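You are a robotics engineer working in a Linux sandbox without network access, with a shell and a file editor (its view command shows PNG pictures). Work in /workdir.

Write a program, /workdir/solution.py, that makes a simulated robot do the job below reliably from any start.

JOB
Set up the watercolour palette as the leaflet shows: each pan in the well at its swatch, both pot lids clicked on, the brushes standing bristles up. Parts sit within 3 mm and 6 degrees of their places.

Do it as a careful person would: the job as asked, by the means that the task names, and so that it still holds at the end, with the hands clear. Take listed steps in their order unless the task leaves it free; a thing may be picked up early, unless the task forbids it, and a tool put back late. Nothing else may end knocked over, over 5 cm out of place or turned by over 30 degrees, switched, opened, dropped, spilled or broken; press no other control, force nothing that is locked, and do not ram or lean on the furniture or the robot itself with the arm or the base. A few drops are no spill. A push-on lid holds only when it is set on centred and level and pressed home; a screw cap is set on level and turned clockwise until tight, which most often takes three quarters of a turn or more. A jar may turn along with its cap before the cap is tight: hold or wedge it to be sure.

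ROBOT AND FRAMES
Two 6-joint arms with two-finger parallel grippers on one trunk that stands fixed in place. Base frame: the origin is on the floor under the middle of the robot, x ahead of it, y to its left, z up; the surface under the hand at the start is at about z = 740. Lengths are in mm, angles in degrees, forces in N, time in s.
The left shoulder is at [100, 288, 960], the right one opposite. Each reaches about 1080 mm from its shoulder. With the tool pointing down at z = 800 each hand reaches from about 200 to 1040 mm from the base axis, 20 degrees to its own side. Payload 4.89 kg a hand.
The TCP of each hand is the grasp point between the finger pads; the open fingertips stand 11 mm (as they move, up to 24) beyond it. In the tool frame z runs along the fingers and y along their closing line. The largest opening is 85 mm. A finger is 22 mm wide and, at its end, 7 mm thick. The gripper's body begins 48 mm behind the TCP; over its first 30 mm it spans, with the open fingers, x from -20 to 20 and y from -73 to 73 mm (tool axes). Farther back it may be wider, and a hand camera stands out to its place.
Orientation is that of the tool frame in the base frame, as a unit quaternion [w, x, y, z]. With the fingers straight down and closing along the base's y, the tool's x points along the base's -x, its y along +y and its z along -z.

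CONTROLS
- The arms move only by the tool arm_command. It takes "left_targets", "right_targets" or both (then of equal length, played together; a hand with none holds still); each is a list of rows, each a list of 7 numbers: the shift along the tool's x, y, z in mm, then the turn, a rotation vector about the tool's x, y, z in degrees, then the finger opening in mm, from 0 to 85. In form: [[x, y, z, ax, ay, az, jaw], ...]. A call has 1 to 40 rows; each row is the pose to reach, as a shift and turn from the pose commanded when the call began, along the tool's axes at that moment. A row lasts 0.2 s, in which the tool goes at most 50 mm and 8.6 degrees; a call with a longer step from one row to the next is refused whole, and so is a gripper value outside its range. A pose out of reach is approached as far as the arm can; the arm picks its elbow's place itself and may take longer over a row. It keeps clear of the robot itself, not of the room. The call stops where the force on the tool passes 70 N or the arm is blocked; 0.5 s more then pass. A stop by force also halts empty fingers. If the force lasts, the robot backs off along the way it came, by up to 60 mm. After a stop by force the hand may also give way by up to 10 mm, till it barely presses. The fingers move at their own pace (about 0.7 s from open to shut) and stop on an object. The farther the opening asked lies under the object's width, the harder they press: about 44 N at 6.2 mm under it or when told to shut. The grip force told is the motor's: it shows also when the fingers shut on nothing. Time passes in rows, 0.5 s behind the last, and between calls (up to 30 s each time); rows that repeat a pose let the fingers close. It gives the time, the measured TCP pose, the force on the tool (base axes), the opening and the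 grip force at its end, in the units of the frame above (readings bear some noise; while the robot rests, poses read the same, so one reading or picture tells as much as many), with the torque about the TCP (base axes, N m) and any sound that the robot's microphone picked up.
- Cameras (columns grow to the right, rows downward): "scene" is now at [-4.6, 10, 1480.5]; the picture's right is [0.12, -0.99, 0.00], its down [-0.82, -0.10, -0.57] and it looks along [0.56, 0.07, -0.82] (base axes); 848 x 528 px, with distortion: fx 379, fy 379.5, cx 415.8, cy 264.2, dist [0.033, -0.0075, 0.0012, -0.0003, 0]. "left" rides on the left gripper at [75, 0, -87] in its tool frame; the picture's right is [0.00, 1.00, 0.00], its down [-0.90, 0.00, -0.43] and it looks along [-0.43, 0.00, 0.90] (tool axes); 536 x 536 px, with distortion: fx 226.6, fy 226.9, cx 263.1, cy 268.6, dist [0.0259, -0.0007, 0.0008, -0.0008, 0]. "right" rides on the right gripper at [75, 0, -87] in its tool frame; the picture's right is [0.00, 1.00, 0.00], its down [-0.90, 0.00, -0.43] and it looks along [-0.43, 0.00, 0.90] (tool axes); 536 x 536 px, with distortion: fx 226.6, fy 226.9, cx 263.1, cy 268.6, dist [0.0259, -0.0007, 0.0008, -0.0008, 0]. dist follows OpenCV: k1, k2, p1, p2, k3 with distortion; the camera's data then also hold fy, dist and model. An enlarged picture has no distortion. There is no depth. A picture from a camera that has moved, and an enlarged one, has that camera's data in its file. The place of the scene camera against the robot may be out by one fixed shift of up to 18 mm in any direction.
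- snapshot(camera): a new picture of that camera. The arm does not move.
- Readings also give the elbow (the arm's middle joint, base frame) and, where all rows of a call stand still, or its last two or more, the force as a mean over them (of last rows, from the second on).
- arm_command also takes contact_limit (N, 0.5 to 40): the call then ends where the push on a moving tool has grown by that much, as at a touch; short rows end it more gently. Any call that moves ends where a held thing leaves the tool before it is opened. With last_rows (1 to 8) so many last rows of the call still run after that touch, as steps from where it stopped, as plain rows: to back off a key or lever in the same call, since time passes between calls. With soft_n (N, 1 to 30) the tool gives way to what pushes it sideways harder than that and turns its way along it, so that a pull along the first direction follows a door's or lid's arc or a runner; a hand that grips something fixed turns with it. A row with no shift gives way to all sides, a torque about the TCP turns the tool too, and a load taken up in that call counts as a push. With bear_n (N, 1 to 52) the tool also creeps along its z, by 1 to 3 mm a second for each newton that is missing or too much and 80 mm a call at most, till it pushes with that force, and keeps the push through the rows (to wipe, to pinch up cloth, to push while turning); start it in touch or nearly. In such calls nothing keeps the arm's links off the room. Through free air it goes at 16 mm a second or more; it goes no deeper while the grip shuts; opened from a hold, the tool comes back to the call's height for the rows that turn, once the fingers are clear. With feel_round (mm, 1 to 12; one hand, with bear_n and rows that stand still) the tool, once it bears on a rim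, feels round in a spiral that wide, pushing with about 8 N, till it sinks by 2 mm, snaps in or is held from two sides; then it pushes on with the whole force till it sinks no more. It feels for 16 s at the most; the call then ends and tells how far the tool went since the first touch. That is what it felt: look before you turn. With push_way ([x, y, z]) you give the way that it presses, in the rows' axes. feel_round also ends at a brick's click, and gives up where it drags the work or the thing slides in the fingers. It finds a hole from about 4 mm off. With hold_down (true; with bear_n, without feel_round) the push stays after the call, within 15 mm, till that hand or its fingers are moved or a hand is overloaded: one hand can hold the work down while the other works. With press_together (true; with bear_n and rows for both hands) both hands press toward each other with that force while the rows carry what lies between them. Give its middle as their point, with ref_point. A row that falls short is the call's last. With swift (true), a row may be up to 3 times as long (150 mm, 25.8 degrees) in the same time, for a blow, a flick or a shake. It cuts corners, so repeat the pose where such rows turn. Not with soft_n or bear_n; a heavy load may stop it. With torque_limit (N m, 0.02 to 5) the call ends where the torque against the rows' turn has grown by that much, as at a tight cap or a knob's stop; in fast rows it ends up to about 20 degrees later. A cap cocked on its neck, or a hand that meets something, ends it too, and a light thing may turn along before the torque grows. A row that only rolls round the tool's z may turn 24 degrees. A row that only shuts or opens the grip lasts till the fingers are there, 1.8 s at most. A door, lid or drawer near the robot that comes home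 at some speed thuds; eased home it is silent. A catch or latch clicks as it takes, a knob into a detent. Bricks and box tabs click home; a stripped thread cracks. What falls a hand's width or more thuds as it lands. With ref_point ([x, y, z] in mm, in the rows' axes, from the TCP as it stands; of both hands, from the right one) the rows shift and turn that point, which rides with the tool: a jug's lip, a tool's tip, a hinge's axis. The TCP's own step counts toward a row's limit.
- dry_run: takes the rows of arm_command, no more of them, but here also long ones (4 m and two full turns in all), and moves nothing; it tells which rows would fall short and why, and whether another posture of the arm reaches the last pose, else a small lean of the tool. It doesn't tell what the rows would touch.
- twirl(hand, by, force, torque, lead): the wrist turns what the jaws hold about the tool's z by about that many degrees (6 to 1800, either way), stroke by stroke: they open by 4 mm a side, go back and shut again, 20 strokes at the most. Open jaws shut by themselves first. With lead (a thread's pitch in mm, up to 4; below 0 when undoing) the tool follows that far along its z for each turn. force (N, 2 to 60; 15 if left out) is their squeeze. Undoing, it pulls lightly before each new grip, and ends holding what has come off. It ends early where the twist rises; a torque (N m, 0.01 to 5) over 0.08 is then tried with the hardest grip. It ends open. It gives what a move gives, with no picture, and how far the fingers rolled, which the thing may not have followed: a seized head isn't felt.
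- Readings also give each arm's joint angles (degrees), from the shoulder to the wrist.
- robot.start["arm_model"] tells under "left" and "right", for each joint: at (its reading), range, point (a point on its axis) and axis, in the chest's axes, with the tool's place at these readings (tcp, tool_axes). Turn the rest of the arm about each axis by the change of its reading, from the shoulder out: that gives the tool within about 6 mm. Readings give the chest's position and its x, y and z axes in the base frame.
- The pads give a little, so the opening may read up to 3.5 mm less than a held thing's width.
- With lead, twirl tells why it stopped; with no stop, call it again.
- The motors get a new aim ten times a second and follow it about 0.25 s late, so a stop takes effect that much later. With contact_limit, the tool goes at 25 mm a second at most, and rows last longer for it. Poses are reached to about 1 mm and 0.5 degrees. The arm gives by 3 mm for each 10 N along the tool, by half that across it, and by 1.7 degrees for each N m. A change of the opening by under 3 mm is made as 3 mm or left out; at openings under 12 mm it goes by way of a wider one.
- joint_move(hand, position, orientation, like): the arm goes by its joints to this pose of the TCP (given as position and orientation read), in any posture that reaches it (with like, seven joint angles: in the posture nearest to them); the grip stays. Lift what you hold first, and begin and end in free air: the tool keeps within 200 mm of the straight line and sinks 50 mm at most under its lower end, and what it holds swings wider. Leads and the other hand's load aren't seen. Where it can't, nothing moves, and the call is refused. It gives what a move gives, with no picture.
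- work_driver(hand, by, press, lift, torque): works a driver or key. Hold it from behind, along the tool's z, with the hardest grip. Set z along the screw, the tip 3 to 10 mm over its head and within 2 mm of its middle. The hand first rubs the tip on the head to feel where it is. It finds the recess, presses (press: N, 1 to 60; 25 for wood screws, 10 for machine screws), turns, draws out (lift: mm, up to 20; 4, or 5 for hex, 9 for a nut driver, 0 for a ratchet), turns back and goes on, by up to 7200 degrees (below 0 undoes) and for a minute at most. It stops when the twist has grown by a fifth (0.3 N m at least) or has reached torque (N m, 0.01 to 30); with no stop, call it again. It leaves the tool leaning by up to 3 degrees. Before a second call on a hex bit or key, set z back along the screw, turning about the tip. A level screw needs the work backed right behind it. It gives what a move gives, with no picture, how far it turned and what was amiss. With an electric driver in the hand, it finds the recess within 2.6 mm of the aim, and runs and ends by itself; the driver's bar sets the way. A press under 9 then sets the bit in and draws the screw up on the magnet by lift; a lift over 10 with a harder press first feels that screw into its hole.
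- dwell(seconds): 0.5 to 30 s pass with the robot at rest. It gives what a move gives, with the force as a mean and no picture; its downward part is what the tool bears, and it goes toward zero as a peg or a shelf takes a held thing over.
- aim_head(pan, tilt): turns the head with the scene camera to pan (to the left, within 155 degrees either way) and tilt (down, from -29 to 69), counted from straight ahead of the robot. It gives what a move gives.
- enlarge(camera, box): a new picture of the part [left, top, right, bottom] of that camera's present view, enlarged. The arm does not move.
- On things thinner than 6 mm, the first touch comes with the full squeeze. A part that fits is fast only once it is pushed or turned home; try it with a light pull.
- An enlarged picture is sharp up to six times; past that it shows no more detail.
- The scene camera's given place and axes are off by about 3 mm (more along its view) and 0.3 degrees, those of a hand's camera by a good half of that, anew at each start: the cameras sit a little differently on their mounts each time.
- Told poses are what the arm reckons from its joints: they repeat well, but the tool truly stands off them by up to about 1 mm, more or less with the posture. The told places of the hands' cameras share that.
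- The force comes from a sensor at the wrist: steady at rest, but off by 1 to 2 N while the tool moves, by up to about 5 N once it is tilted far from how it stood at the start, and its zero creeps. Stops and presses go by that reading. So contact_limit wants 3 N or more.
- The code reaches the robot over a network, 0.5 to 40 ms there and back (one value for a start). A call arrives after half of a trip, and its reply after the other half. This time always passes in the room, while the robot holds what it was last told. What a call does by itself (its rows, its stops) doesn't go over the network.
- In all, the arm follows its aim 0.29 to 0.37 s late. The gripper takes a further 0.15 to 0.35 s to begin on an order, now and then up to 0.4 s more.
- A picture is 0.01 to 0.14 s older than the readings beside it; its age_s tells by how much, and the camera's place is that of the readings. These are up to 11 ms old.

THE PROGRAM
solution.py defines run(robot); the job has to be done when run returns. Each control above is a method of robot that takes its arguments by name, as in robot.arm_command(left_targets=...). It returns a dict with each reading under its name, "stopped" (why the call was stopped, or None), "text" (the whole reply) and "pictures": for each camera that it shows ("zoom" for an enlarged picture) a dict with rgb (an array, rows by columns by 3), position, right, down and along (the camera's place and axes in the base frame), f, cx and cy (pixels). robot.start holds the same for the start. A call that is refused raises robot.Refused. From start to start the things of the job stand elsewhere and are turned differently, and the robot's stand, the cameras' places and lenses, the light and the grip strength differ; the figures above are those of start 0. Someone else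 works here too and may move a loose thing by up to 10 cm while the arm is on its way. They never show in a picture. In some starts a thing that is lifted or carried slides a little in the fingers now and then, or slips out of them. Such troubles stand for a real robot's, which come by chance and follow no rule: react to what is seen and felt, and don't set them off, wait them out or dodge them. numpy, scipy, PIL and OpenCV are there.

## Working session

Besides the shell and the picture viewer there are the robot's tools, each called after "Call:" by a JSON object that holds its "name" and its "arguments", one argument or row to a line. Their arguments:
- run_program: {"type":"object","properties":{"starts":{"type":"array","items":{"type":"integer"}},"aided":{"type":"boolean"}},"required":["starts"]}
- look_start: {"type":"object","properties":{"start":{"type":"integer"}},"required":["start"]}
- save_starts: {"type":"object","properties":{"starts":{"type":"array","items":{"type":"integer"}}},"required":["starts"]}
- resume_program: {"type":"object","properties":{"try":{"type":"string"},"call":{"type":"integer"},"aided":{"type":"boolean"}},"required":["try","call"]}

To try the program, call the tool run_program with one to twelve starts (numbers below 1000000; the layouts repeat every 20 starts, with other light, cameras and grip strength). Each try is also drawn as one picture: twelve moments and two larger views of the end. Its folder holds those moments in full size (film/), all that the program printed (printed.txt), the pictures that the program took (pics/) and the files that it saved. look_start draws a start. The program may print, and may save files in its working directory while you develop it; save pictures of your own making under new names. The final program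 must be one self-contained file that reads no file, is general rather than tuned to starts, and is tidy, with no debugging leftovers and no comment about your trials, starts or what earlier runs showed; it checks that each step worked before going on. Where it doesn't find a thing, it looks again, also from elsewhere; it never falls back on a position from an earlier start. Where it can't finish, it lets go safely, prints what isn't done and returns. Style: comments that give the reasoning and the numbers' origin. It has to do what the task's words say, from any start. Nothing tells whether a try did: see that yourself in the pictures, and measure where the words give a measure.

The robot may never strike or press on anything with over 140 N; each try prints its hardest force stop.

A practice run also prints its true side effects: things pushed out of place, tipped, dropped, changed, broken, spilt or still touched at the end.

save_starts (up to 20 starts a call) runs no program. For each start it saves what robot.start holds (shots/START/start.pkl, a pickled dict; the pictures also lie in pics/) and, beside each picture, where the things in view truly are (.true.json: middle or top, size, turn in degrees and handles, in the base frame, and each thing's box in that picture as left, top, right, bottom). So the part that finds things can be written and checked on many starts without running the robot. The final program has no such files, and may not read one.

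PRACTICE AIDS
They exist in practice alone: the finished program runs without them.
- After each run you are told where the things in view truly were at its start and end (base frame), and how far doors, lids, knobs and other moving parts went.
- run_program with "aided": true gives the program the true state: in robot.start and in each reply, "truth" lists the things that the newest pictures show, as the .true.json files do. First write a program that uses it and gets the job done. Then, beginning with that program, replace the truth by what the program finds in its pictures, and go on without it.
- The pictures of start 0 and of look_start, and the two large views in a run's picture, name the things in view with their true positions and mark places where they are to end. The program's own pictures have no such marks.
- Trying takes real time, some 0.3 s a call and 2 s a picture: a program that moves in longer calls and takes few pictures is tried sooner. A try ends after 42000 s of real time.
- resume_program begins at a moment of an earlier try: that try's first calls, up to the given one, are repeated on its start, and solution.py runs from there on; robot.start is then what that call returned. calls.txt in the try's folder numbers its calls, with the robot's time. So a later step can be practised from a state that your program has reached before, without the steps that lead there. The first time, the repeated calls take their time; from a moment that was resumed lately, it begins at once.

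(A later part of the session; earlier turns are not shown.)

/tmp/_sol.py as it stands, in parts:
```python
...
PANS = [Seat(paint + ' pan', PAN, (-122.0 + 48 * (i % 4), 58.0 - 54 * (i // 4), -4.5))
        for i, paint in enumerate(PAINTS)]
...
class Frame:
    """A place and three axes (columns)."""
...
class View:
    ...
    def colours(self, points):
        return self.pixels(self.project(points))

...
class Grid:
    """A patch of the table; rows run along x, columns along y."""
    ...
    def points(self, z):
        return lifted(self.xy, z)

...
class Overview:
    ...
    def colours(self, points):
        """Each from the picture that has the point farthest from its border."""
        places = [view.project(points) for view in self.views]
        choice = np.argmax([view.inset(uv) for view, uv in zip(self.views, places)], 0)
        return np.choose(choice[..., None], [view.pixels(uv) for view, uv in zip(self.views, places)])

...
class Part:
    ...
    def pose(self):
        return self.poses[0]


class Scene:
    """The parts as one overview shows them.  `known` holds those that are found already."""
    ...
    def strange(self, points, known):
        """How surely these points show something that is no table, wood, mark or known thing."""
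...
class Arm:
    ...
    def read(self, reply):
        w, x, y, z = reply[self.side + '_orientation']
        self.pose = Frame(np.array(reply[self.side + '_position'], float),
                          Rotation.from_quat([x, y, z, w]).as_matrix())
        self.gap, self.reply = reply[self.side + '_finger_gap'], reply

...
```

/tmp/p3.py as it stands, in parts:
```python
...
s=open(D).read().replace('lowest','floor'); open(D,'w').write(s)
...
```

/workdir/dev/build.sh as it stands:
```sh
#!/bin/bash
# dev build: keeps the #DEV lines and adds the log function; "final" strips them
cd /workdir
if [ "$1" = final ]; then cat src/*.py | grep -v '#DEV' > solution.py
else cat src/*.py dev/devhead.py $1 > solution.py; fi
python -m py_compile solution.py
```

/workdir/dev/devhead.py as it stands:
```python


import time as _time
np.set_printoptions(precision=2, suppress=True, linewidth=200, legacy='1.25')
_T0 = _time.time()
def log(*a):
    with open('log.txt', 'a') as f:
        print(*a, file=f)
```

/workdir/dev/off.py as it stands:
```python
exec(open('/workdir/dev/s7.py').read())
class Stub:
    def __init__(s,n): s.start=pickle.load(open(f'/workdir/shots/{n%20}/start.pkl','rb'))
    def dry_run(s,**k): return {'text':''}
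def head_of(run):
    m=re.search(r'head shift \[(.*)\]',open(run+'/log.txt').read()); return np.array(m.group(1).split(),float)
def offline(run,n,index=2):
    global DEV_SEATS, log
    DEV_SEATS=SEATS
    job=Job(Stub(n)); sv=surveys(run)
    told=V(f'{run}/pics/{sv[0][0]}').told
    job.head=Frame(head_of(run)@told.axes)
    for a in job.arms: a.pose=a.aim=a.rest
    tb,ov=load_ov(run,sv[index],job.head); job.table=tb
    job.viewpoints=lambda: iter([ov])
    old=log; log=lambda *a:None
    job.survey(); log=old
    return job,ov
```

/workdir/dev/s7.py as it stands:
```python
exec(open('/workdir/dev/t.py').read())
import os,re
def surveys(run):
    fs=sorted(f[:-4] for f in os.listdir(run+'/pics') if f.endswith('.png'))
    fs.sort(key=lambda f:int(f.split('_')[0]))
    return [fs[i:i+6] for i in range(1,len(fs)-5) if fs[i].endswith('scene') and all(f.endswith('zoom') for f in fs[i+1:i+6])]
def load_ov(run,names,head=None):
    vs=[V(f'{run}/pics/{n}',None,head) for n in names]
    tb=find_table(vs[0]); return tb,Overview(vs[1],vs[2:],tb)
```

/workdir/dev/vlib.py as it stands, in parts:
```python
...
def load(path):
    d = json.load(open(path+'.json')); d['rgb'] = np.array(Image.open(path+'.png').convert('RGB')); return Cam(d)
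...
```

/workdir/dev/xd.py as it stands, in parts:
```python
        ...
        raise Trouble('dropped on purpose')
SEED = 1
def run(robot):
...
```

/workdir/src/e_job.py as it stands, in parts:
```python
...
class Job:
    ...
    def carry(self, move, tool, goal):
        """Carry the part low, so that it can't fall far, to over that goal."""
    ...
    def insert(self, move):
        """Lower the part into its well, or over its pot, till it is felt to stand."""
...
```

```bash
cd /workdir && cat > dev/rec.py <<'EOF'

import hashlib, pickle
class Recorder:
    def __init__(self, robot):
        self._robot, self.Refused, self.start = robot, robot.Refused, robot.start
        self._file = open('rec.pkl', 'wb')
        self._put('start', {}, robot.start)
    def _put(self, name, kwargs, reply):
        if isinstance(reply, dict):
            reply = dict(reply)
            reply['pictures'] = {k: {**p, 'rgb': hashlib.md5(np.ascontiguousarray(p['rgb']).tobytes()).hexdigest()} for k, p in reply.get('pictures', {}).items()}
        pickle.dump((name, kwargs, reply), self._file); self._file.flush()
    def __getattr__(self, name):
        def call(**kwargs):
            try:
                reply = getattr(self._robot, name)(**kwargs)
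            except self.Refused as e:
                self._put(name, kwargs, str(e)); raise
            self._put(name, kwargs, reply)
            return reply
        return call
_run = run
def run(robot):
    _run(Recorder(robot))
EOF
sed -i 's/^SEED = 1/SEED = 2/' dev/xd.py && dev/build.sh "dev/xd.py dev/rec.py" && tail -30 solution.py | head -8
```

```text
        self.carrying = False
        arm.go(raised(arm.aim, 60))
        raise Trouble('dropped on purpose')
SEED = 2
def run(robot):
    Dropper(robot).run()

import hashlib, pickle
```

Call:
{"name": "run_program", "arguments": {
  "starts": [10,19,6]
}}

```text
start 10: the program ran to its end; ended at 1480 s after 2083 calls; force stops 0; side effects: none; picture: runs/033_start10/film.png
truly, at the start (base frame, mm): wooden palette middle [590.0, 123.0, 751.0], turned -90.0 degrees; deep white pan middle [430.0, 499.0, 746.0], turned 103.0 degrees; deep silver pan middle [431.0, 171.0, 746.0], turned 115.0 degrees; deep gold pan middle [420.0, 323.0, 746.0], turned -61.0 degrees; deep copper pan middle [695.0, 347.0, 746.0], turned -156.0 degrees; deep bronze pan middle [412.0, 19.0, 746.0], turned -13.0 degrees; deep red pan middle [521.0, 380.0, 746.0], turned -75.0 degrees; deep pink pan middle [415.0, 246.0, 746.0], turned -13.0 degrees; deep purple pan middle [518.0, 310.0, 746.0], turned -90.0 degrees; deep blue pan middle [412.0, 80.0, 746.0], turned 23.0 degrees; deep teal pan middle [487.0, 451.0, 746.0], turned -103.0 degrees; deep green pan middle [415.0, 387.0, 746.0], turned 141.0 degrees; deep black pan middle [755.0, 441.0, 746.0], turned 95.0 degrees; steel water pot middle [603.0, -133.0, 757.0], turned -73.0 degrees; steel water pot middle [536.0, -93.0, 757.0], turned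 -66.0 degrees; mixing dish middle [380.0, -48.0, 748.0], turned 120.0 degrees
truly, at the end (base frame, mm): wooden palette middle [590.0, 123.0, 751.0], turned -90.0 degrees; deep white pan middle [648.0, 245.0, 763.0], turned 27.0 degrees; deep silver pan middle [648.0, 197.0, 763.0], turned 55.0 degrees; deep gold pan middle [648.0, 149.0, 763.0], turned -37.0 degrees; deep copper pan middle [648.0, 101.0, 763.0], turned 134.0 degrees; deep bronze pan middle [595.0, 245.0, 763.0], turned 33.0 degrees; deep red pan middle [594.0, 197.0, 763.0], turned -39.0 degrees; deep pink pan middle [594.0, 148.0, 763.0], turned 63.0 degrees; deep purple pan middle [594.0, 101.0, 763.0], turned -67.0 degrees; deep blue pan middle [540.0, 244.0, 763.0], turned -150.0 degrees; deep teal pan middle [541.0, 197.0, 763.0], turned -103.0 degrees; deep green pan middle [540.0, 149.0, 763.0], turned -168.0 degrees; deep black pan middle [540.0, 101.0, 763.0], turned -23.0 degrees; steel water pot middle [644.0, 50.0, 774.0], turned -27.0 degrees; steel water pot middle [644.0, -1.0, 774.0], turned 6.0 degrees; mixing dish middle [550.0, 45.0, 765.0], turned 116.0 degrees
pink pan: it is not where it was seen
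pink pan: dropped on purpose
blue pan: dropped on purpose
blue pan: no hand has room for it
blue pan: it is not where it was seen
green pan: dropped on purpose
black pan: dropped on purpose
dish: dropped on purpose
inner pot: dropped on purpose
inner pot: the left arm was stopped: stopped in row 5 (left hand): the held thing left the tool; the commanded pose is now the measured one
inner lid: dropped on purpose
red brush: dropped on purpose
blue brush: dropped on purpose
blue brush: the fingers did not close on it
The palette is set up.

start 19: the program ran to its end; ended at 1490 s after 5111 calls; force stops 0; side effects: none; picture: runs/033_start19/film.png
truly, at the start (base frame, mm): wooden palette middle [658.0, 158.0, 751.0], turned -86.0 degrees; deep white pan middle [557.0, 462.0, 746.0], turned -70.0 degrees; deep silver pan middle [425.0, 152.0, 746.0], turned 19.0 degrees; deep gold pan middle [508.0, 268.0, 746.0], turned 18.0 degrees; deep copper pan middle [706.0, 390.0, 746.0], turned 165.0 degrees; deep bronze pan middle [517.0, 99.0, 746.0], turned 109.0 degrees; deep red pan middle [563.0, 562.0, 746.0], turned -51.0 degrees; deep pink pan middle [451.0, 281.0, 746.0], turned -83.0 degrees; deep purple pan middle [633.0, 423.0, 746.0], turned -111.0 degrees; deep blue pan middle [485.0, 192.0, 746.0], turned 155.0 degrees; deep teal pan middle [479.0, 337.0, 746.0], turned -83.0 degrees; deep green pan middle [432.0, 504.0, 746.0], turned 116.0 degrees; deep black pan middle [687.0, 488.0, 746.0], turned 11.0 degrees; steel water pot middle [676.0, -45.0, 757.0], turned -79.0 degrees; steel water pot middle [616.0, -33.0, 757.0], turned -94.0 degrees; mixing dish middle [567.0, -181.0, 748.0], turned -86.0 degrees
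truly, at the end (base frame, mm): wooden palette middle [658.0, 158.0, 751.0], turned -86.0 degrees; deep white pan middle [706.0, 285.0, 763.0], turned -94.0 degrees; deep silver pan middle [710.0, 236.0, 763.0], turned -30.0 degrees; deep gold pan middle [714.0, 189.0, 763.0], turned -54.0 degrees; deep copper pan middle [717.0, 141.0, 763.0], turned 163.0 degrees; deep bronze pan middle [652.0, 280.0, 763.0], turned 63.0 degrees; deep red pan middle [656.0, 233.0, 763.0], turned -51.0 degrees; deep pink pan middle [660.0, 184.0, 763.0], turned -155.0 degrees; deep purple pan middle [664.0, 137.0, 763.0], turned -171.0 degrees; deep blue pan middle [599.0, 276.0, 763.0], turned -176.0 degrees; deep teal pan middle [602.0, 229.0, 763.0], turned -144.0 degrees; deep green pan middle [606.0, 180.0, 763.0], turned 44.0 degrees; deep black pan middle [629.0, 216.0, 778.0], turned -27.0 degrees; steel water pot middle [717.0, 90.0, 774.0], turned -94.0 degrees; steel water pot middle [722.0, 39.0, 774.0], turned -84.0 degrees; mixing dish middle [624.0, 77.0, 765.0], turned -43.0 degrees
copper pan: it is not where it was seen
bronze pan: dropped on purpose
red pan: dropped on purpose
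blue pan: dropped on purpose
black pan: dropped on purpose
black pan: no hand has room for it
black pan: no hand has room for it
black pan: no hand has room for it
black pan: no hand has room for it
black pan: no hand has room for it
dish: dropped on purpose
inner pot: dropped on purpose
inner lid: dropped on purpose
red brush: dropped on purpose
red brush: no hand has room for it
red brush: no hand has room for it
red brush: no hand has room for it
red brush: no hand has room for it
red brush: no hand has room for it
blue brush: dropped on purpose
blue brush: it does not stay upright
Not done: black pan, red brush.

start 6: the program ran to its end; ended at 1137 s after 1087 calls; force stops 0; side effects: none; picture: runs/033_start6/film.png
truly, at the start (base frame, mm): wooden palette middle [708.0, 99.0, 751.0], turned -89.0 degrees; deep white pan middle [671.0, 393.0, 746.0], turned -115.0 degrees; deep silver pan middle [521.0, 205.0, 746.0], turned -161.0 degrees; deep gold pan middle [538.0, 375.0, 746.0], turned -108.0 degrees; deep copper pan middle [836.0, 243.0, 746.0], turned -94.0 degrees; deep bronze pan middle [518.0, -20.0, 746.0], turned 42.0 degrees; deep red pan middle [750.0, 513.0, 746.0], turned -64.0 degrees; deep pink pan middle [543.0, 264.0, 746.0], turned 160.0 degrees; deep purple pan middle [776.0, 297.0, 746.0], turned -55.0 degrees; deep blue pan middle [518.0, 122.0, 746.0], turned -21.0 degrees; deep teal pan middle [648.0, 298.0, 746.0], turned 118.0 degrees; deep green pan middle [629.0, 484.0, 746.0], turned -131.0 degrees; deep black pan middle [854.0, 441.0, 746.0], turned -42.0 degrees; steel water pot middle [849.0, -63.0, 757.0], turned -69.0 degrees; steel water pot middle [772.0, -93.0, 757.0], turned -97.0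 degrees; mixing dish middle [816.0, -230.0, 748.0], turned 76.0 degrees
truly, at the end (base frame, mm): wooden palette middle [708.0, 99.0, 751.0], turned -89.0 degrees; deep white pan middle [764.0, 222.0, 763.0], turned 149.0 degrees; deep silver pan middle [765.0, 174.0, 763.0], turned -112.0 degrees; deep gold pan middle [765.0, 126.0, 763.0], turned 169.0 degrees; deep copper pan middle [767.0, 78.0, 763.0], turned -90.0 degrees; deep bronze pan middle [710.0, 220.0, 763.0], turned 65.0 degrees; deep red pan middle [710.0, 173.0, 763.0], turned -99.0 degrees; deep pink pan middle [711.0, 125.0, 763.0], turned 147.0 degrees; deep purple pan middle [713.0, 76.0, 763.0], turned -133.0 degrees; deep blue pan middle [656.0, 219.0, 763.0], turned -8.0 degrees; deep teal pan middle [657.0, 172.0, 763.0], turned 69.0 degrees; deep green pan middle [657.0, 123.0, 763.0], turned -143.0 degrees; deep black pan middle [658.0, 76.0, 763.0], turned -17.0 degrees; steel water pot middle [763.0, 26.0, 774.0], turned -12.0 degrees; steel water pot middle [765.0, -25.0, 774.0], turned -98.0 degrees; mixing dish middle [669.0, 19.0, 765.0], turned -142.0 degrees
white pan: dropped on purpose
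copper pan: it is not where it was seen
copper pan: dropped on purpose
bronze pan: the left arm was stopped: stopped in row 16 (left hand): the held thing left the tool; the commanded pose is now the measured one
red pan: dropped on purpose
pink pan: the left arm was stopped: stopped in row 8 (left hand): the held thing left the tool; the commanded pose is now the measured one
purple pan: dropped on purpose
dish: dropped on purpose
inner pot: dropped on purpose
inner lid: dropped on purpose
outer lid: it does not go into its place
red brush: dropped on purpose
blue brush: dropped on purpose
The palette is set up.
```

```bash
cd /workdir && ls -la runs/033_start19 | head -20; grep -n "DROPPED black" -A40 runs/033_start19/log.txt | cut -c1-220 | grep -v "DRY\|brush cost" | head -50; grep -n "DROPPED red brush" -A400 runs/033_start19/log.txt | cut -c1-220 | grep -v "DRY\|brush cost\|route" | head -70
```

```text
total 4716
drwxr-xr-x  4 agent agent    4096 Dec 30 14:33 .
drwxr-xr-x 74 agent agent    4096 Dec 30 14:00 ..
-rw-r--r--  1 agent agent  110931 Jan  1  1970 calls.txt
drwxr-xr-x  2 agent agent    4096 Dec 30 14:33 film
-rw-r--r--  1 agent agent 1518865 Jan  1  1970 film.png
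-rw-r--r--  1 agent agent   57256 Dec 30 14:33 log.txt
drwxr-xr-x  2 agent agent   24576 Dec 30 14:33 pics
-rw-r--r--  1 agent agent     723 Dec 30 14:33 printed.txt
-rw-r--r--  1 agent agent 2991794 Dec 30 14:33 rec.pkl
-rw-r--r--  1 agent agent   96043 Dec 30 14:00 solution.py
429:DROPPED black pan [630.05 224.55 788.09] [-67.68 -23.5   26.09] -38
430-TROUBLE dropped on purpose
431-  route 3 z 925 1150 least 34.2 ends 34.2
432-survey palette [658.64 158.87 762.14] -85.6 0.99 leaflet [819.36 199.36 740.  ] block [ 500.18 -100.73  767.  ] 0.73
435-cost [0.55 0.17 0.19 0.23 0.11 0.11]
444-strays [([480.0, -76.0], 0.21), ([524.0, -72.0], 0.21), ([664.0, 216.0], 0.13)]
445-== black pan 517.9 608
446-TROUBLE no hand has room for it
447-survey palette [658.55 158.89 762.2 ] -85.6 0.99 leaflet [819.34 199.43 740.  ] block [ 500.19 -100.83  766.99] 0.73
450-cost [0.55 0.17 0.19 0.23 0.11 0.11]
459-strays [([486.0, -76.0], 0.21), ([522.0, -74.0], 0.21), ([661.0, 217.0], 0.15)]
460-== black pan 517.9 624
461-TROUBLE no hand has room for it
462-survey palette [658.55 158.89 762.2 ] -85.6 0.99 leaflet [819.35 199.44 740.01] block [ 500.2  -100.82  767.  ] 0.73
465-cost [0.55 0.17 0.19 0.23 0.11 0.11]
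739:DROPPED red brush [611.99  -6.84 786.36] [161.75 -58.98  24.36] 30
740-TROUBLE dropped on purpose
742-survey palette [658.6  158.83 762.31] -85.58 0.99 leaflet [819.42 199.38 740.01] block [ 500.12 -101.01  767.  ] 0.69
745-cost [0.55]
754-stripe [661.   -3.5 745. ] 0.0 0.85000783
755-== red brush 737.0 1002
756-plan left lean -90 yaw [-0.] cost 1.44 from [616.85  -3.5  745.  ] 90 0 to None
758-  SHORT [-1.35 -0.7  -1.55] [-0.6, -0.1, -0.4]
759-  located [614.18  -3.55 743.8 ] off [-2.67 -0.05 -1.2 ] [ 88.96   0.72 124.  ]
761-plan left lean -90 yaw [1.] cost 1.4 from [614.18  -3.55 743.8 ] 89 1 to None
763-  located [614.62  -3.62 743.8 ] off [ 0.44 -0.07 -0.  ] [ 89.02   0.68 124.  ]
765-plan left lean -90 yaw [1.] cost 1.41 from [614.62  -3.62 743.8 ] 89 1 to None
767-  located [614.41  -3.54 743.8 ] off [-0.21  0.08 -0.  ] [ 89.03   0.75 124.  ]
769-plan left lean -90 yaw [1.] cost 1.41 from [614.41  -3.54 743.8 ] 89 1 to None
771-  located [614.41  -3.53 743.8 ] off [-0.    0.01 -0.  ] [ 89.05   0.76 124.  ]
773-plan left lean -90 yaw [1.] cost 1.41 from [614.41  -3.53 743.8 ] 89 1 to None
775-  located [614.32  -3.47 743.8 ] off [-0.09  0.06 -0.  ] [ 89.07   0.75 124.  ]
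776-TROUBLE no hand has room for it
778-survey palette [658.62 158.89 762.22] -85.58 0.99 leaflet [819.33 199.38 740.  ] block [ 500.15 -100.9   767.  ] 0.7
781-cost [0.55]
790-stripe [661.   -3.5 745. ] 0.0 0.8645271
791-== red brush 918.6 1154
792-plan right lean -90 yaw [-0.] cost 2.73 from [616.85  -3.5  745.  ] 90 0 to None
794-  located [613.6   -5.13 743.8 ] off [-3.25 -1.63 -1.2 ] [ 88.99   0.72 124.  ]
796-plan left lean 90 yaw [-179.] cost 2.15 from [613.6   -5.13 743.8 ] 89 1 to None
798-  located [612.92  -3.58 743.8 ] off [-0.68  1.55  0.  ] [ 88.97   0.81 124.  ]
800-plan right lean -90 yaw [0.] cost 2.68 from [612.92  -3.58 743.8 ] 89 0 to None
802-  located [613.47  -4.22 743.8 ] off [ 0.55 -0.64 -0.01] [ 89.07   0.72 124.  ]
804-plan right lean -90 yaw [0.] cost 2.68 from [613.47  -4.22 743.8 ] 89 0 to None
806-  located [613.31  -4.97 743.81] off [-0.16 -0.75  0.01] [ 88.91   0.77 124.  ]
808-plan left lean 90 yaw [-179.] cost 2.14 from [613.31  -4.97 743.81] 89 1 to None
810-  located [612.69  -3.67 743.81] off [-0.62  1.31  0.  ] [ 89.02   0.86 124.  ]
811-TROUBLE no hand has room for it
813-survey palette [658.52 158.86 762.35] -85.58 0.99 leaflet [819.42 199.41 740.  ] block [ 500.27 -101.01  767.  ] 0.71
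816-cost [0.55]
825-stripe [661.   -3.5 745. ] 0.0 0.85722643
826-== red brush 1012.7 1301
827-plan right lean -90 yaw [-0.] cost 2.74 from [616.85  -3.5  745.  ] 90 0 to None
829-  located [613.44  -4.43 743.8 ] off [-3.41 -0.93 -1.2 ] [ 89.     0.66 124.  ]
831-plan right lean -90 yaw [0.] cost 2.68 from [613.44  -4.43 743.8 ] 89 0 to None
833-  located [613.37  -4.47 743.8 ] off [-0.07 -0.04  0.  ] [ 88.94   0.68 124.  ]
835-plan right lean -90 yaw [0.] cost 2.68 from [613.37  -4.47 743.8 ] 89 0 to None
837-  located [613.36  -4.57 743.81] off [-0.01 -0.1   0.  ] [ 88.94   0.64 124.  ]
839-plan right lean -90 yaw [0.] cost 2.68 from [613.36  -4.57 743.81] 89 0 to None
841-  located [613.39  -4.96 743.8 ] off [ 0.03 -0.39 -0.01] [ 89.06   0.73 124.  ]
843-plan right lean -90 yaw [1.] cost 2.68 from [613.39  -4.96 743.8 ] 89 1 to None
845-  located [613.39  -4.52 743.8 ] off [0.   0.45 0.  ] [ 89.01   0.68 124.  ]
846-TROUBLE no hand has room for it
848-survey palette [658.53 158.84 762.27] -85.58 0.99 leaflet [819.28 199.34 740.  ] block [ 500.17 -101.04  766.99] 0.69
851-cost [0.55]
860-stripe [661.   -3.5 745. ] 0.0 0.85086095
861-== red brush 1012.7 1435
862-plan left lean -90 yaw [-0.] cost 3.04 from [616.85  -3.5  745.  ] 90 0 to None
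864-  located [614.26  -3.53 743.8 ] off [-2.59 -0.03 -1.2 ] [ 89.06   0.75 124.  ]
866-plan left lean -90 yaw [1.] cost 3.0 from [614.26  -3.53 743.8 ] 89 1 to None
868-  located [614.59  -3.64 743.8 ] off [ 0.33 -0.11  0.  ] [ 89.04   0.73 124.  ]
870-plan left lean -90 yaw [1.] cost 3.01 from [614.59  -3.64 743.8 ] 89 1 to None
872-  located [614.04  -3.41 743.81] off [-0.56  0.23  0.01] [ 88.9    0.69 124.  ]
874-plan left lean -90 yaw [1.] cost 3.0 from [614.04  -3.41 743.81] 89 1 to None
876-  located [614.4   -3.45 743.8 ] off [ 0.36 -0.04 -0.01] [ 89.07   0.69 124.  ]
878-plan left lean -90 yaw [1.] cost 3.01 from [614.4   -3.45 743.8 ] 89 1 to None
880-  located [614.39  -3.53 743.8 ] off [-0.01 -0.08  0.  ] [ 89.07   0.73 124.  ]
881-TROUBLE no hand has room for it
883-survey palette [658.64 158.89 762.19] -85.57 0.99 leaflet [819.31 199.38 740.  ] block [ 500.16 -100.9   767.  ] 0.71
886-cost [0.55]
895-stripe [661.   -3.5 745. ] 0.0 0.86317664
896-== red brush 1165.3 1568
897-plan right lean -90 yaw [-0.] cost 4.03 from [616.85  -3.5  745.  ] 90 0 to None
899-  located [613.32  -4.16 743.8 ] off [-3.53 -0.66 -1.2 ] [ 88.95   0.61 124.  ]
901-plan right lean -90 yaw [0.] cost 3.98 from [613.32  -4.16 743.8 ] 89 0 to None
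```

View /workdir/runs/033_start19/film.png

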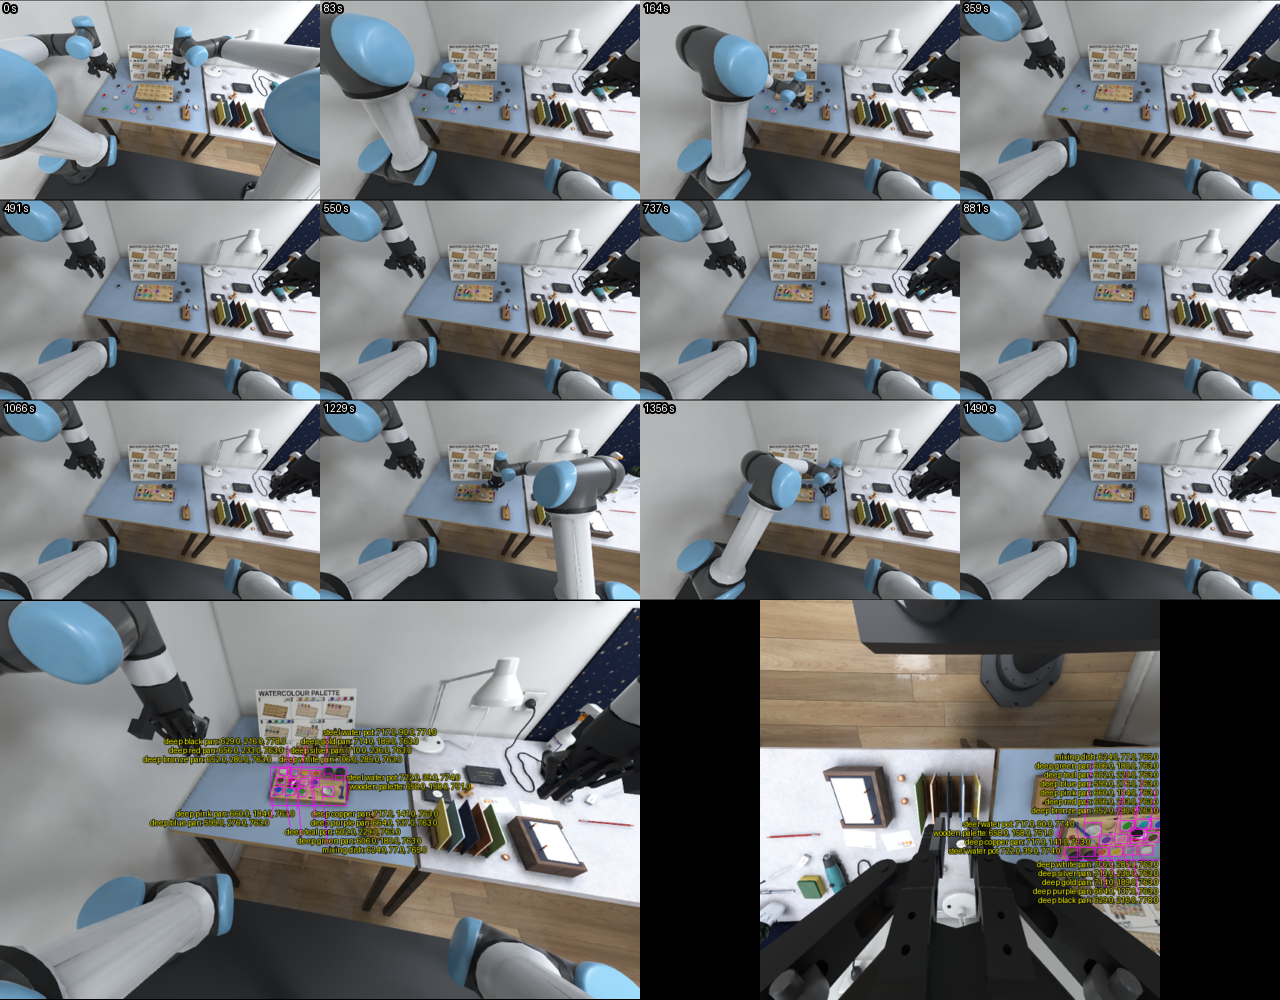

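```bash
cd /workdir && cat dev/o11.py | head -30; grep -c "^survey" runs/033_start19/log.txt; grep -n "^survey\|^==" runs/033_start19/log.txt | awk '/survey/{n++} /==/{print n, $0}' | sed -n 14,26p; sed -n 432,445p runs/033_start19/log.txt | cut -c1-150
```

```text
exec(open('/workdir/dev/off.py').read())
import sys
# top view of chosen surveys: run idx x0 y0 x1 y1 ...
def topview(run,idx,lo,hi,k=2):
    sv=surveys(run); told=V(f'{run}/pics/{sv[0][0]}').told; head=Frame(head_of(run)@told.axes)
    tb,ov=load_ov(run,sv[idx],head)
    return ov.colours(Grid(lo,hi,1/k).points(746)).astype(np.uint8)[::-1,::-1]
if __name__=='__main__':
    run='/workdir/runs/029_start2'; n=len(surveys(run)); print(n)
    Image.fromarray(np.hstack([topview(run,i,(380,-150),(780,120)) for i in (-3,-1)])).save('/workdir/v/a.png')
40
15 368:== teal pan 436.5 512
16 395:== green pan 463.8 541
17 421:== black pan 490.8 573
18 445:== black pan 517.9 608
19 460:== black pan 517.9 624
20 475:== black pan 517.9 643
21 490:== black pan 517.9 662
22 505:== black pan 517.9 679
23 519:== dish 517.9 693
24 549:== dish 517.9 727
25 575:== inner pot 624.3 759
26 597:== inner pot 651.5 785
27 623:== outer pot 651.5 822
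survey palette [658.64 158.87 762.14] -85.6 0.99 leaflet [819.36 199.36 740.  ] block [ 500.18 -100.73  767.  ] 0.73
brush cost red brush [660.79  26.64 744.  ] 0.6
brush cost blue brush [608.94  22.65 744.  ] 0.6
cost [0.55 0.17 0.19 0.23 0.11 0.11]
brush cost red brush [ 472.23 -102.51  747.01] 0.16583870048539198
brush cost red brush [528.11 -98.97 746.99] 0.6
brush cost red brush [660.79  26.64 744.  ] 0.6
brush cost red brush [608.94  22.65 744.  ] 0.3765890809067873
brush cost blue brush [ 472.23 -102.51  747.01] 0.5894608563506013
brush cost blue brush [528.11 -98.97 746.99] 0.1068005839687749
brush cost blue brush [660.79  26.64 744.  ] 0.6
brush cost blue brush [608.94  22.65 744.  ] 0.6
strays [([480.0, -76.0], 0.21), ([524.0, -72.0], 0.21), ([664.0, 216.0], 0.13)]
== black pan 517.9 608
```

```bash
cd /workdir && cat > dev/o13.py <<'EOF'
exec(open('/workdir/dev/off.py').read())
run='/workdir/runs/033_start19'
job,ov=offline(run,19,18)
print([(p.seat.name,p.pose.at.round()) for p in job.parts])
scene=Scene(ov,job.table,job.palette,job.block,job.leaflet,job.paints,[])
g=Grid((420,-200),(760,330),0.5); pts=g.points(746)
known=[p for p in job.parts if p.seat.name!='black pan']
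known+=[Part(s,[job.palette.carry(Frame(np.array(s.place)))]) for s in PANS[:11]]
st=scene.strange(pts,known)
im=ov.colours(pts).astype(np.uint8)
Image.fromarray(np.vstack([im[::-1,::-1],np.repeat((st*255).astype(np.uint8)[::-1,::-1,None],3,2)])).save('/workdir/v/a.png')
EOF
python dev/o13.py | grep -v "brush cost"
```

```text
[('white pan', array([707., 285., 758.])), ('silver pan', array([711., 237., 758.])), ('gold pan', array([714., 189., 758.])), ('copper pan', array([718., 141., 758.])), ('bronze pan', array([653., 281., 758.])), ('red pan', array([657., 233., 758.])), ('pink pan', array([661., 185., 758.])), ('purple pan', array([664., 137., 758.])), ('blue pan', array([599., 277., 758.])), ('teal pan', array([603., 229., 758.])), ('green pan', array([607., 181., 758.])), ('dish', array([ 568., -179.,  740.])), ('inner pot', array([677., -45., 740.])), ('outer pot', array([617., -33., 740.])), ('inner lid', array([821., -72., 740.])), ('outer lid', array([ 737., -111.,  740.])), ('red brush', array([ 472., -103.,  747.])), ('blue brush', array([528., -99., 747.]))]
```

View /workdir/v/a.png

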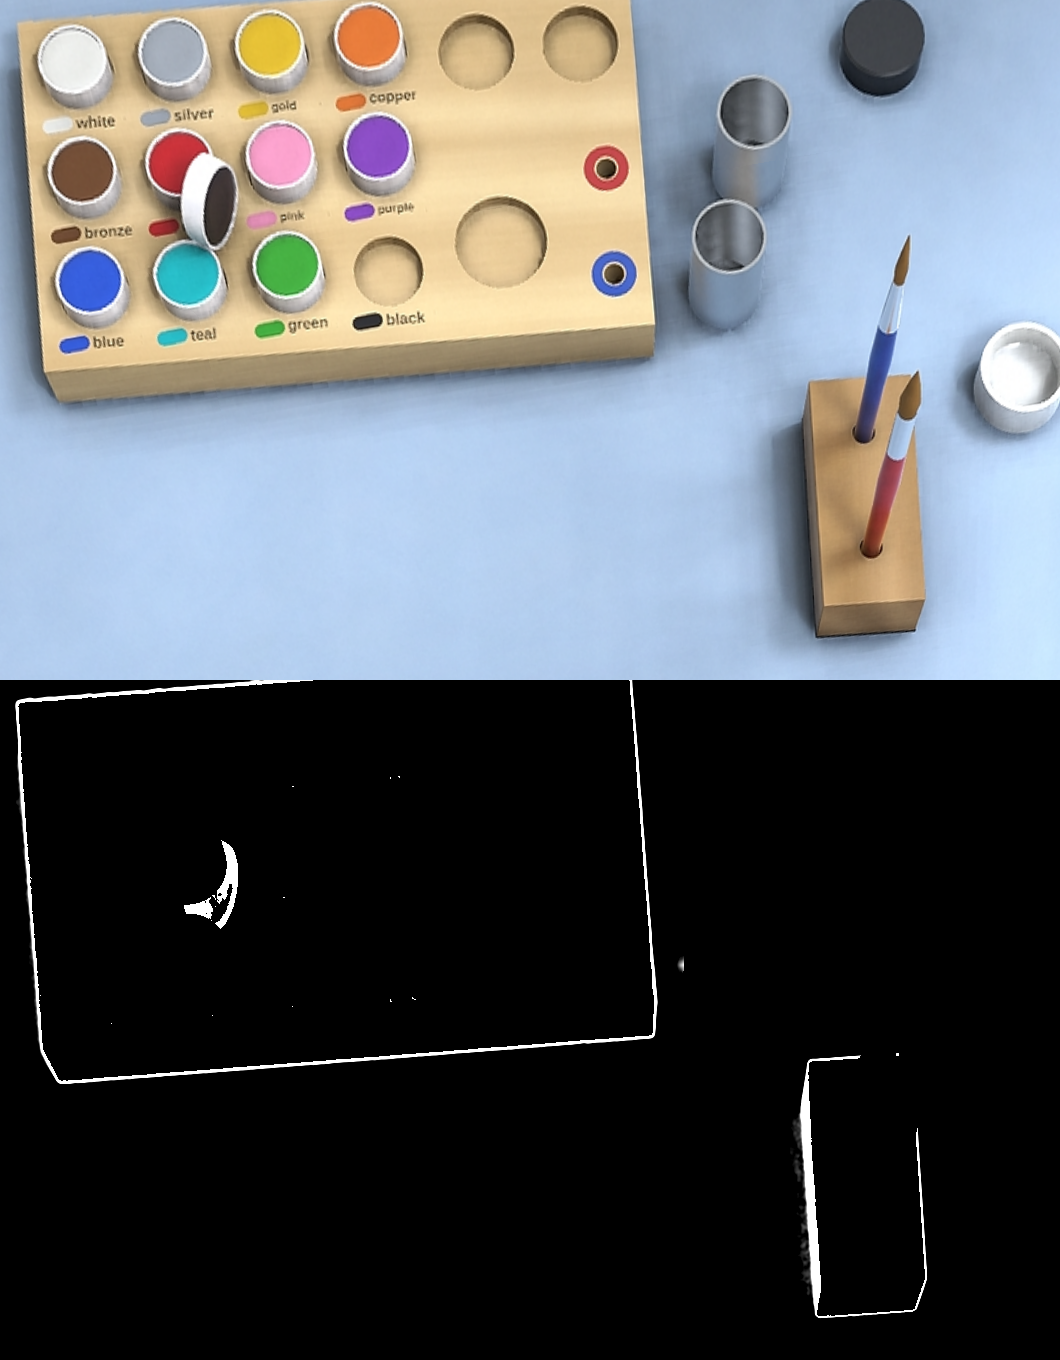

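```bash
cd /workdir && ls dev; grep -l "resume\|arm_model" dev/*.py; head -5 runs/033_start19/calls.txt; grep -n "dwell" runs/033_start19/calls.txt; grep -n "dwell" runs/030_start3/calls.txt; cat runs/030_start3/printed.txt; grep -n DROPPED runs/030_start3/log.txt
```

```text
b1.py
b2.py
b3.py
b4.py
b5.py
build.sh
devhead.py
e1.py
e2.py
e3.py
e4.py
e5.py
e6.py
e7.py
e8.py
e9.py
ed.py
l1.py
last_build.py
ls.py
m1.py
m2.py
m3.py
m4.py
m5.py
o1.py
o10.py
o11.py
o12.py
o13.py
o2.py
o3.py
o4.py
o5.py
o6.py
o7.py
o8.py
o9.py
off.py
rec.py
s1.py
s10.py
s2.py
s3.py
s4.py
s5.py
s6.py
s7.py
s8.py
s9.py
sh.py
src_v1
src_v2
src_v3
src_v4
src_v5
t.py
t1.py
t2.py
t3.py
tr.sh
upright.pkl
vlib.py
x1.py
x2.py
x3.py
xall.py
xb.py
xd.py
xl.py
xlib.py
xp.py
xr.py
xt.py
xt1.py
xt1b.py
dev/last_build.py
dev/m4.py
dev/xr.py
1 1.9 s arm_command
2 4.9 s arm_command
3 4.9 s snapshot
4 5.0 s enlarge
5 5.0 s enlarge
137:137 174.5 s dwell
178:178 226.1 s dwell
378:378 406.7 s dwell
465:465 512.9 s dwell
520:520 589.1 s dwell
561:561 646.1 s dwell
625:625 731.7 s dwell
700:700 829.0 s dwell
4123:4123 1280.5 s dwell
59:59 69.4 s dwell
165:165 214.0 s dwell
310:310 519.1 s dwell
358:358 582.7 s dwell
501:501 829.0 s dwell
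542:542 883.9 s dwell
707:707 1237.3 s dwell
758:758 1310.1 s dwell
833:833 1440.3 s dwell
silver pan: dropped on purpose
red pan: dropped on purpose
red pan: no hand has room for it
red pan: no hand has room for it
red pan: no hand has room for it
red pan: no hand has room for it
red pan: no hand has room for it
purple pan: dropped on purpose
blue pan: dropped on purpose
dish: dropped on purpose
inner pot: dropped on purpose
outer pot: no hand has room for it
outer pot: it is not where it was seen
outer pot: it is not where it was seen
outer pot: no hand has room for it
outer pot: it is not where it was seen
outer pot: it is not where it was seen
inner lid: dropped on purpose
red brush: dropped on purpose
blue brush: dropped on purpose
blue brush: it does not go into its place
blue brush: it does not show in the fingers
Not done: red pan, outer pot, outer lid.
55:DROPPED silver pan [628.53 207.47 784.09] [-83.41 -61.13  22.09] -30
182:DROPPED red pan [769.58 429.06 787.57] [-305.32   79.45   25.57] -38
381:DROPPED purple pan [704.49 230.64 797.73] [-106.73   14.66   35.73] 30
437:DROPPED blue pan [586.72 160.   801.8 ] [ -35.86 -102.9    39.8 ] 40
588:DROPPED dish [631.08 -15.7  782.46] [139.71 -58.25  20.46] -30
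636:DROPPED inner pot [794.69 -33.7  790.06] [157.42 105.46  28.06] -30
846:DROPPED inner lid [745.15 -48.42 787.53] [172.22  55.91  25.53] -30
902:DROPPED red brush [570.95 -74.57 797.03] [ 198.62 -118.35   35.03] -38
970:DROPPED blue brush [604.56 -35.47 789.67] [159.55 -84.8   27.67] -30
```

```bash
cd /workdir && cat dev/xr.py; sed -n 463,470p runs/033_start19/calls.txt; sed -n 182,215p runs/030_start3/log.txt | grep -v "brush cost\|DRY" | cut -c1-170;  sed -n 636,800p runs/030_start3/log.txt | grep -v "brush cost\|DRY\|route\|^survey\|^cost" | cut -c1-170 | head -70
```

```text
DEV_SEATS = []
def run(robot):
    job = Job(robot)
    arm = job.arms[0]
    log(arm.base, robot.start['arm_model']['left'])
    arm.go(stance((400, 289, 900), 0), 45)
    def dry(poses):
        start = arm.aim
        rows = [[*start.into(p.at), *(turn_between(start, p) @ start.axes), 54] for p in poses]
        return robot.dry_run(left_targets=np.array(rows).tolist())
    r = dry([stance((296, 289, 900), 0), stance((296, 289, 769), 0)])
    log({k: v for k, v in r.items() if k != 'pictures'})
    r = dry([stance((396, 289, 900), 0), stance((396, 289, 769), 0)])
    log({k: v for k, v in r.items() if k != 'pictures'})
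    for x, y, yaw, lean in ((296, 289, 0, 17), (296, 289, 0, -17), (296, 289, 180, 17), (310, 289, 0, 0), (320, 289, 0, 0), (330, 289, 0, 0), (280, 200, 0, 0), (280, 100, 0, 0), (280, 400, 0, 0), (280, 500, 0, 0)):
        p = stance((x, y, 765), yaw, lean)
        r = dry([raised(p, 130), p])
        log(x, y, yaw, lean, arm.spare([p]), r['text'][:400])
463 508.8 s arm_command
464 510.4 s arm_command
465 512.9 s dwell
466 514.3 s arm_command
467 517.9 s arm_command
468 517.9 s snapshot
469 517.9 s enlarge
470 517.9 s enlarge
DROPPED red pan [769.58 429.06 787.57] [-305.32   79.45   25.57] -38
TROUBLE dropped on purpose
  route 3 z 925 1150 least 28.8 ends 34.0
survey palette [689.52 123.94 761.93] -90.13 0.99 leaflet [846.19 146.51 740.01] block [ 503.43 -123.48  766.96] 0.84
cost [0.34 0.12 0.13 0.13 0.15 0.16 0.16 0.15 0.19 0.2  0.15 0.17]
== red pan 219.4 252
plan left lean 17 yaw [-72. -60.] cost 2.44 from [763. 428. 740.] 0 0 to [693.68 197.93 757.5 ]
  route 3 z 1150 925 least 13.9 ends 23.2
  located [757.7  425.18 757.22] off [-5.3  -2.82 17.22] [89.91  0.91 66.  ]
  route 3 z 925 1150 least 13.9 ends 23.2
TROUBLE no hand has room for it
survey palette [689.5  123.91 761.94] -90.13 0.99 leaflet [846.19 146.45 740.  ] block [ 503.42 -123.53  766.95] 0.85
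cost [0.33 0.12 0.14 0.13 0.15 0.16 0.16 0.15 0.2  0.25 0.15 0.15]
== red pan 235.8 276
DROPPED inner pot [794.69 -33.7  790.06] [157.42 105.46  28.06] -30
TROUBLE dropped on purpose
== inner pot 862.8 972
plan left lean 0 yaw [-24. -72.] cost 0.94 from [540.71   7.48 740.  ] 0 0 to [743.44  50.82 757.5 ]
  uneven 0.178
  located [541.94   6.99 740.18] off [ 1.23 -0.49  0.18] [  0.12   0.75 186.  ]
  down [-0.34  0.41  0.72] None
  gripped 35.9 18.8 [0.3, 0.1, 0.8]
  held [-0.32  0.54 37.24] moved [0.44 0.37 0.18] [  0.2    0.86 163.  ]
  palette [689.85 123.7  762.3 ] [-90.     0.11   1.   103.  ]
  lowered [ 0.41 -0.29 -0.07] [ 0.35 -0.25 -0.07] [1.0, 0.0, 0.8]
  palette [689.84 124.01 762.22] [-89.98   0.15   1.   155.  ]
  check [ 0.5 -0.2 -0.3] [  0.19 155.34   0.91 128.  ]
strays [([780.0, 435.0], 0.23), ([814.0, 56.0], 0.61)]
== outer pot 927.4 1019
plan left lean 0 yaw [  0. -72.] cost 1.33 from [814.   55.5 740. ] 0 0 to [743.43  -0.18 757.5 ]
  located [788.62  35.38 767.19] off [-25.38 -20.12  27.19] [89.31  0.56 86.  ]
plan right lean -90 yaw [67.] cost 2.78 from [788.62  35.38 767.19] 89 67 to None
  located [774.33  48.99 764.77] off [-14.29  13.61  -2.42] [87.63  0.45 88.  ]
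plan right lean -90 yaw [0. 0.] cost 1.15 from [774.33  48.99 764.77] 88 0 to [ 632. -189.  758.]
  located [787.21  35.51 765.3 ] off [ 12.87 -13.48   0.53] [89.54  0.58 88.  ]
plan right lean -90 yaw [67.] cost 2.78 from [787.21  35.51 765.3 ] 90 67 to None
  uneven 0.023
  located [791.92  35.95 757.86] off [ 4.71  0.44 -7.44] [ 89.96   0.94 119.  ]
plan left lean -90 yaw [67.] cost 2.8 from [791.92  35.95 757.86] 90 67 to None
  located [791.05  36.3  758.08] off [-0.87  0.35  0.22] [ 89.99   0.93 119.  ]
TROUBLE no hand has room for it
strays [([780.0, 435.0], 0.23), ([814.0, 56.0], 0.61)]
== outer pot 1016.4 1114
plan left lean 0 yaw [  0. -72.] cost 1.63 from [814.   55.5 740. ] 0 0 to [743.29  -0.22 757.5 ]
  located [788.97  35.76 766.86] off [-25.03 -19.74  26.86] [89.33  0.58 86.  ]
plan right lean -90 yaw [67.] cost 2.79 from [788.97  35.76 766.86] 89 67 to None
  located [774.32  49.51 763.95] off [-14.65  13.75  -2.91] [87.78  0.42 86.  ]
TROUBLE it is not where it was seen
strays [([780.0, 435.0], 0.23), ([814.0, 56.0], 0.2)]
== outer pot 1037.2 1159
plan left lean -25 yaw [36. 84.] cost 3.0 from [779.5 435.  740. ] 0 0 to [743.35  -0.18 757.5 ]
  uneven 0.1
  located [791.66 439.3  753.76] off [12.16  4.3  13.76] [ 91.44   0.39 188.  ]
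TROUBLE it is not where it was seen
strays [([780.0, 435.0], 0.08), ([814.0, 56.0], 0.2)]
== outer pot 1073.2 1186
plan left lean 0 yaw [  0. -72.] cost 1.93 from [814.   55.5 740. ] 0 0 to [743.25  -0.18 757.5 ]
  located [788.78  35.56 766.82] off [-25.22 -19.94  26.82] [89.49  0.56 86.  ]
plan right lean 90 yaw [-113.] cost 3.48 from [788.78  35.56 766.82] 89 67 to None
  uneven 0.21
  located [793.43  38.25 765.93] off [ 4.65  2.69 -0.89] [ 90.65   0.59 189.  ]
plan left lean 90 yaw [-113.] cost 3.62 from [793.43  38.25 765.93] 91 67 to None
  uneven 0.213
  located [793.69  38.69 766.11] off [0.25 0.43 0.18] [ 90.9    0.57 189.  ]
plan left lean 90 yaw [-113.] cost 3.62 from [793.69  38.69 766.11] 91 67 to None
  uneven 0.218
  located [793.75  38.75 766.27] off [0.07 0.06 0.16] [ 90.95   0.57 189.  ]
plan left lean 90 yaw [-113.] cost 3.62 from [793.75  38.75 766.27] 91 67 to None
  uneven 0.224
  located [793.8   38.82 766.37] off [0.05 0.07 0.1 ] [ 90.95   0.57 189.  ]
TROUBLE no hand has room for it
strays [([778.0, 435.0], 0.08), ([814.0, 56.0], 0.2)]
== outer pot 1153.4 1267
plan right lean -9 yaw [ 0. 72.] cost 1.93 from [814.   55.5 740. ] 0 0 to [743.32  -0.21 757.5 ]
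  located [799.51  68.95 768.11] off [-14.49  13.45  28.11] [92.79  0.53 86.  ]
```

```bash
cd /workdir && cat > dev/replay.py <<'EOF'
# replay a recorded try through the present sources; reports the first call that differs
import sys, os, glob, pickle, hashlib, time
import numpy as np
from PIL import Image
run = os.path.abspath(sys.argv[1]); extra = sys.argv[2:]
files = {hashlib.md5(np.ascontiguousarray(np.array(Image.open(f).convert('RGB'))).tobytes()).hexdigest(): f for f in glob.glob(run + '/pics/*.png')}
calls = []
with open(run + '/rec.pkl', 'rb') as f:
    while True:
        try: calls.append(pickle.load(f))
        except EOFError: break
def filled(reply):
    reply = dict(reply)
    reply['pictures'] = {k: {**p, 'rgb': np.array(Image.open(files[p['rgb']]).convert('RGB')) if p['rgb'] in files else None} for k, p in reply['pictures'].items()}
    return reply
class Differs(BaseException): pass
class Robot:
    class Refused(Exception): pass
    def __init__(s): s.i = 1; s.start = filled(calls[0][2]); s.worst = 0
    def __getattr__(s, name):
        def call(**kw):
            n, k, reply = calls[s.i]; s.i += 1
            if n != name or set(k) != set(kw): raise Differs(s.i, n, name, list(k), list(kw))
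            for key in k:
                if isinstance(k[key], str): assert k[key] == kw[key]; continue
                a, b = np.array(k[key], float), np.array(kw[key], float)
                if a.shape != b.shape: raise Differs(s.i, name, a.shape, b.shape)
                s.worst = max(s.worst, np.abs(a - b).max())
                if np.abs(a - b).max() > float(os.environ.get('TOL', 0.01)): raise Differs(s.i, name, key, np.abs(a - b).max())
            if isinstance(reply, str): raise s.Refused(reply)
            return filled(reply)
        return call
src = ''.join(open(f).read() for f in sorted(glob.glob(os.environ.get('SRC', '/workdir/src') + '/*.py')) + ['/workdir/dev/devhead.py'] + ['/workdir/' + e for e in extra])
work = '/tmp/replay_' + os.path.basename(run); os.makedirs(work, exist_ok=True); os.chdir(work)
open('sol.py', 'w').write(src); open('log.txt', 'w').close()
sys.path.insert(0, work); import sol
robot = Robot(); t = time.time()
try: sol.run(robot)
except Differs as d:
    import traceback; traceback.print_exc()
print('calls', robot.i, 'of', len(calls), 'worst', robot.worst, 'time', round(time.time() - t))
EOF
export OMP_NUM_THREADS=1 OPENBLAS_NUM_THREADS=1; timeout 560 python dev/replay.py runs/033_start6 dev/xd.py 2>&1 | tail -8
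```

```text
dish: dropped on purpose
inner pot: dropped on purpose
inner lid: dropped on purpose
outer lid: it does not go into its place
red brush: dropped on purpose
blue brush: dropped on purpose
The palette is set up.
calls 1088 of 1088 worst 0 time 105
```

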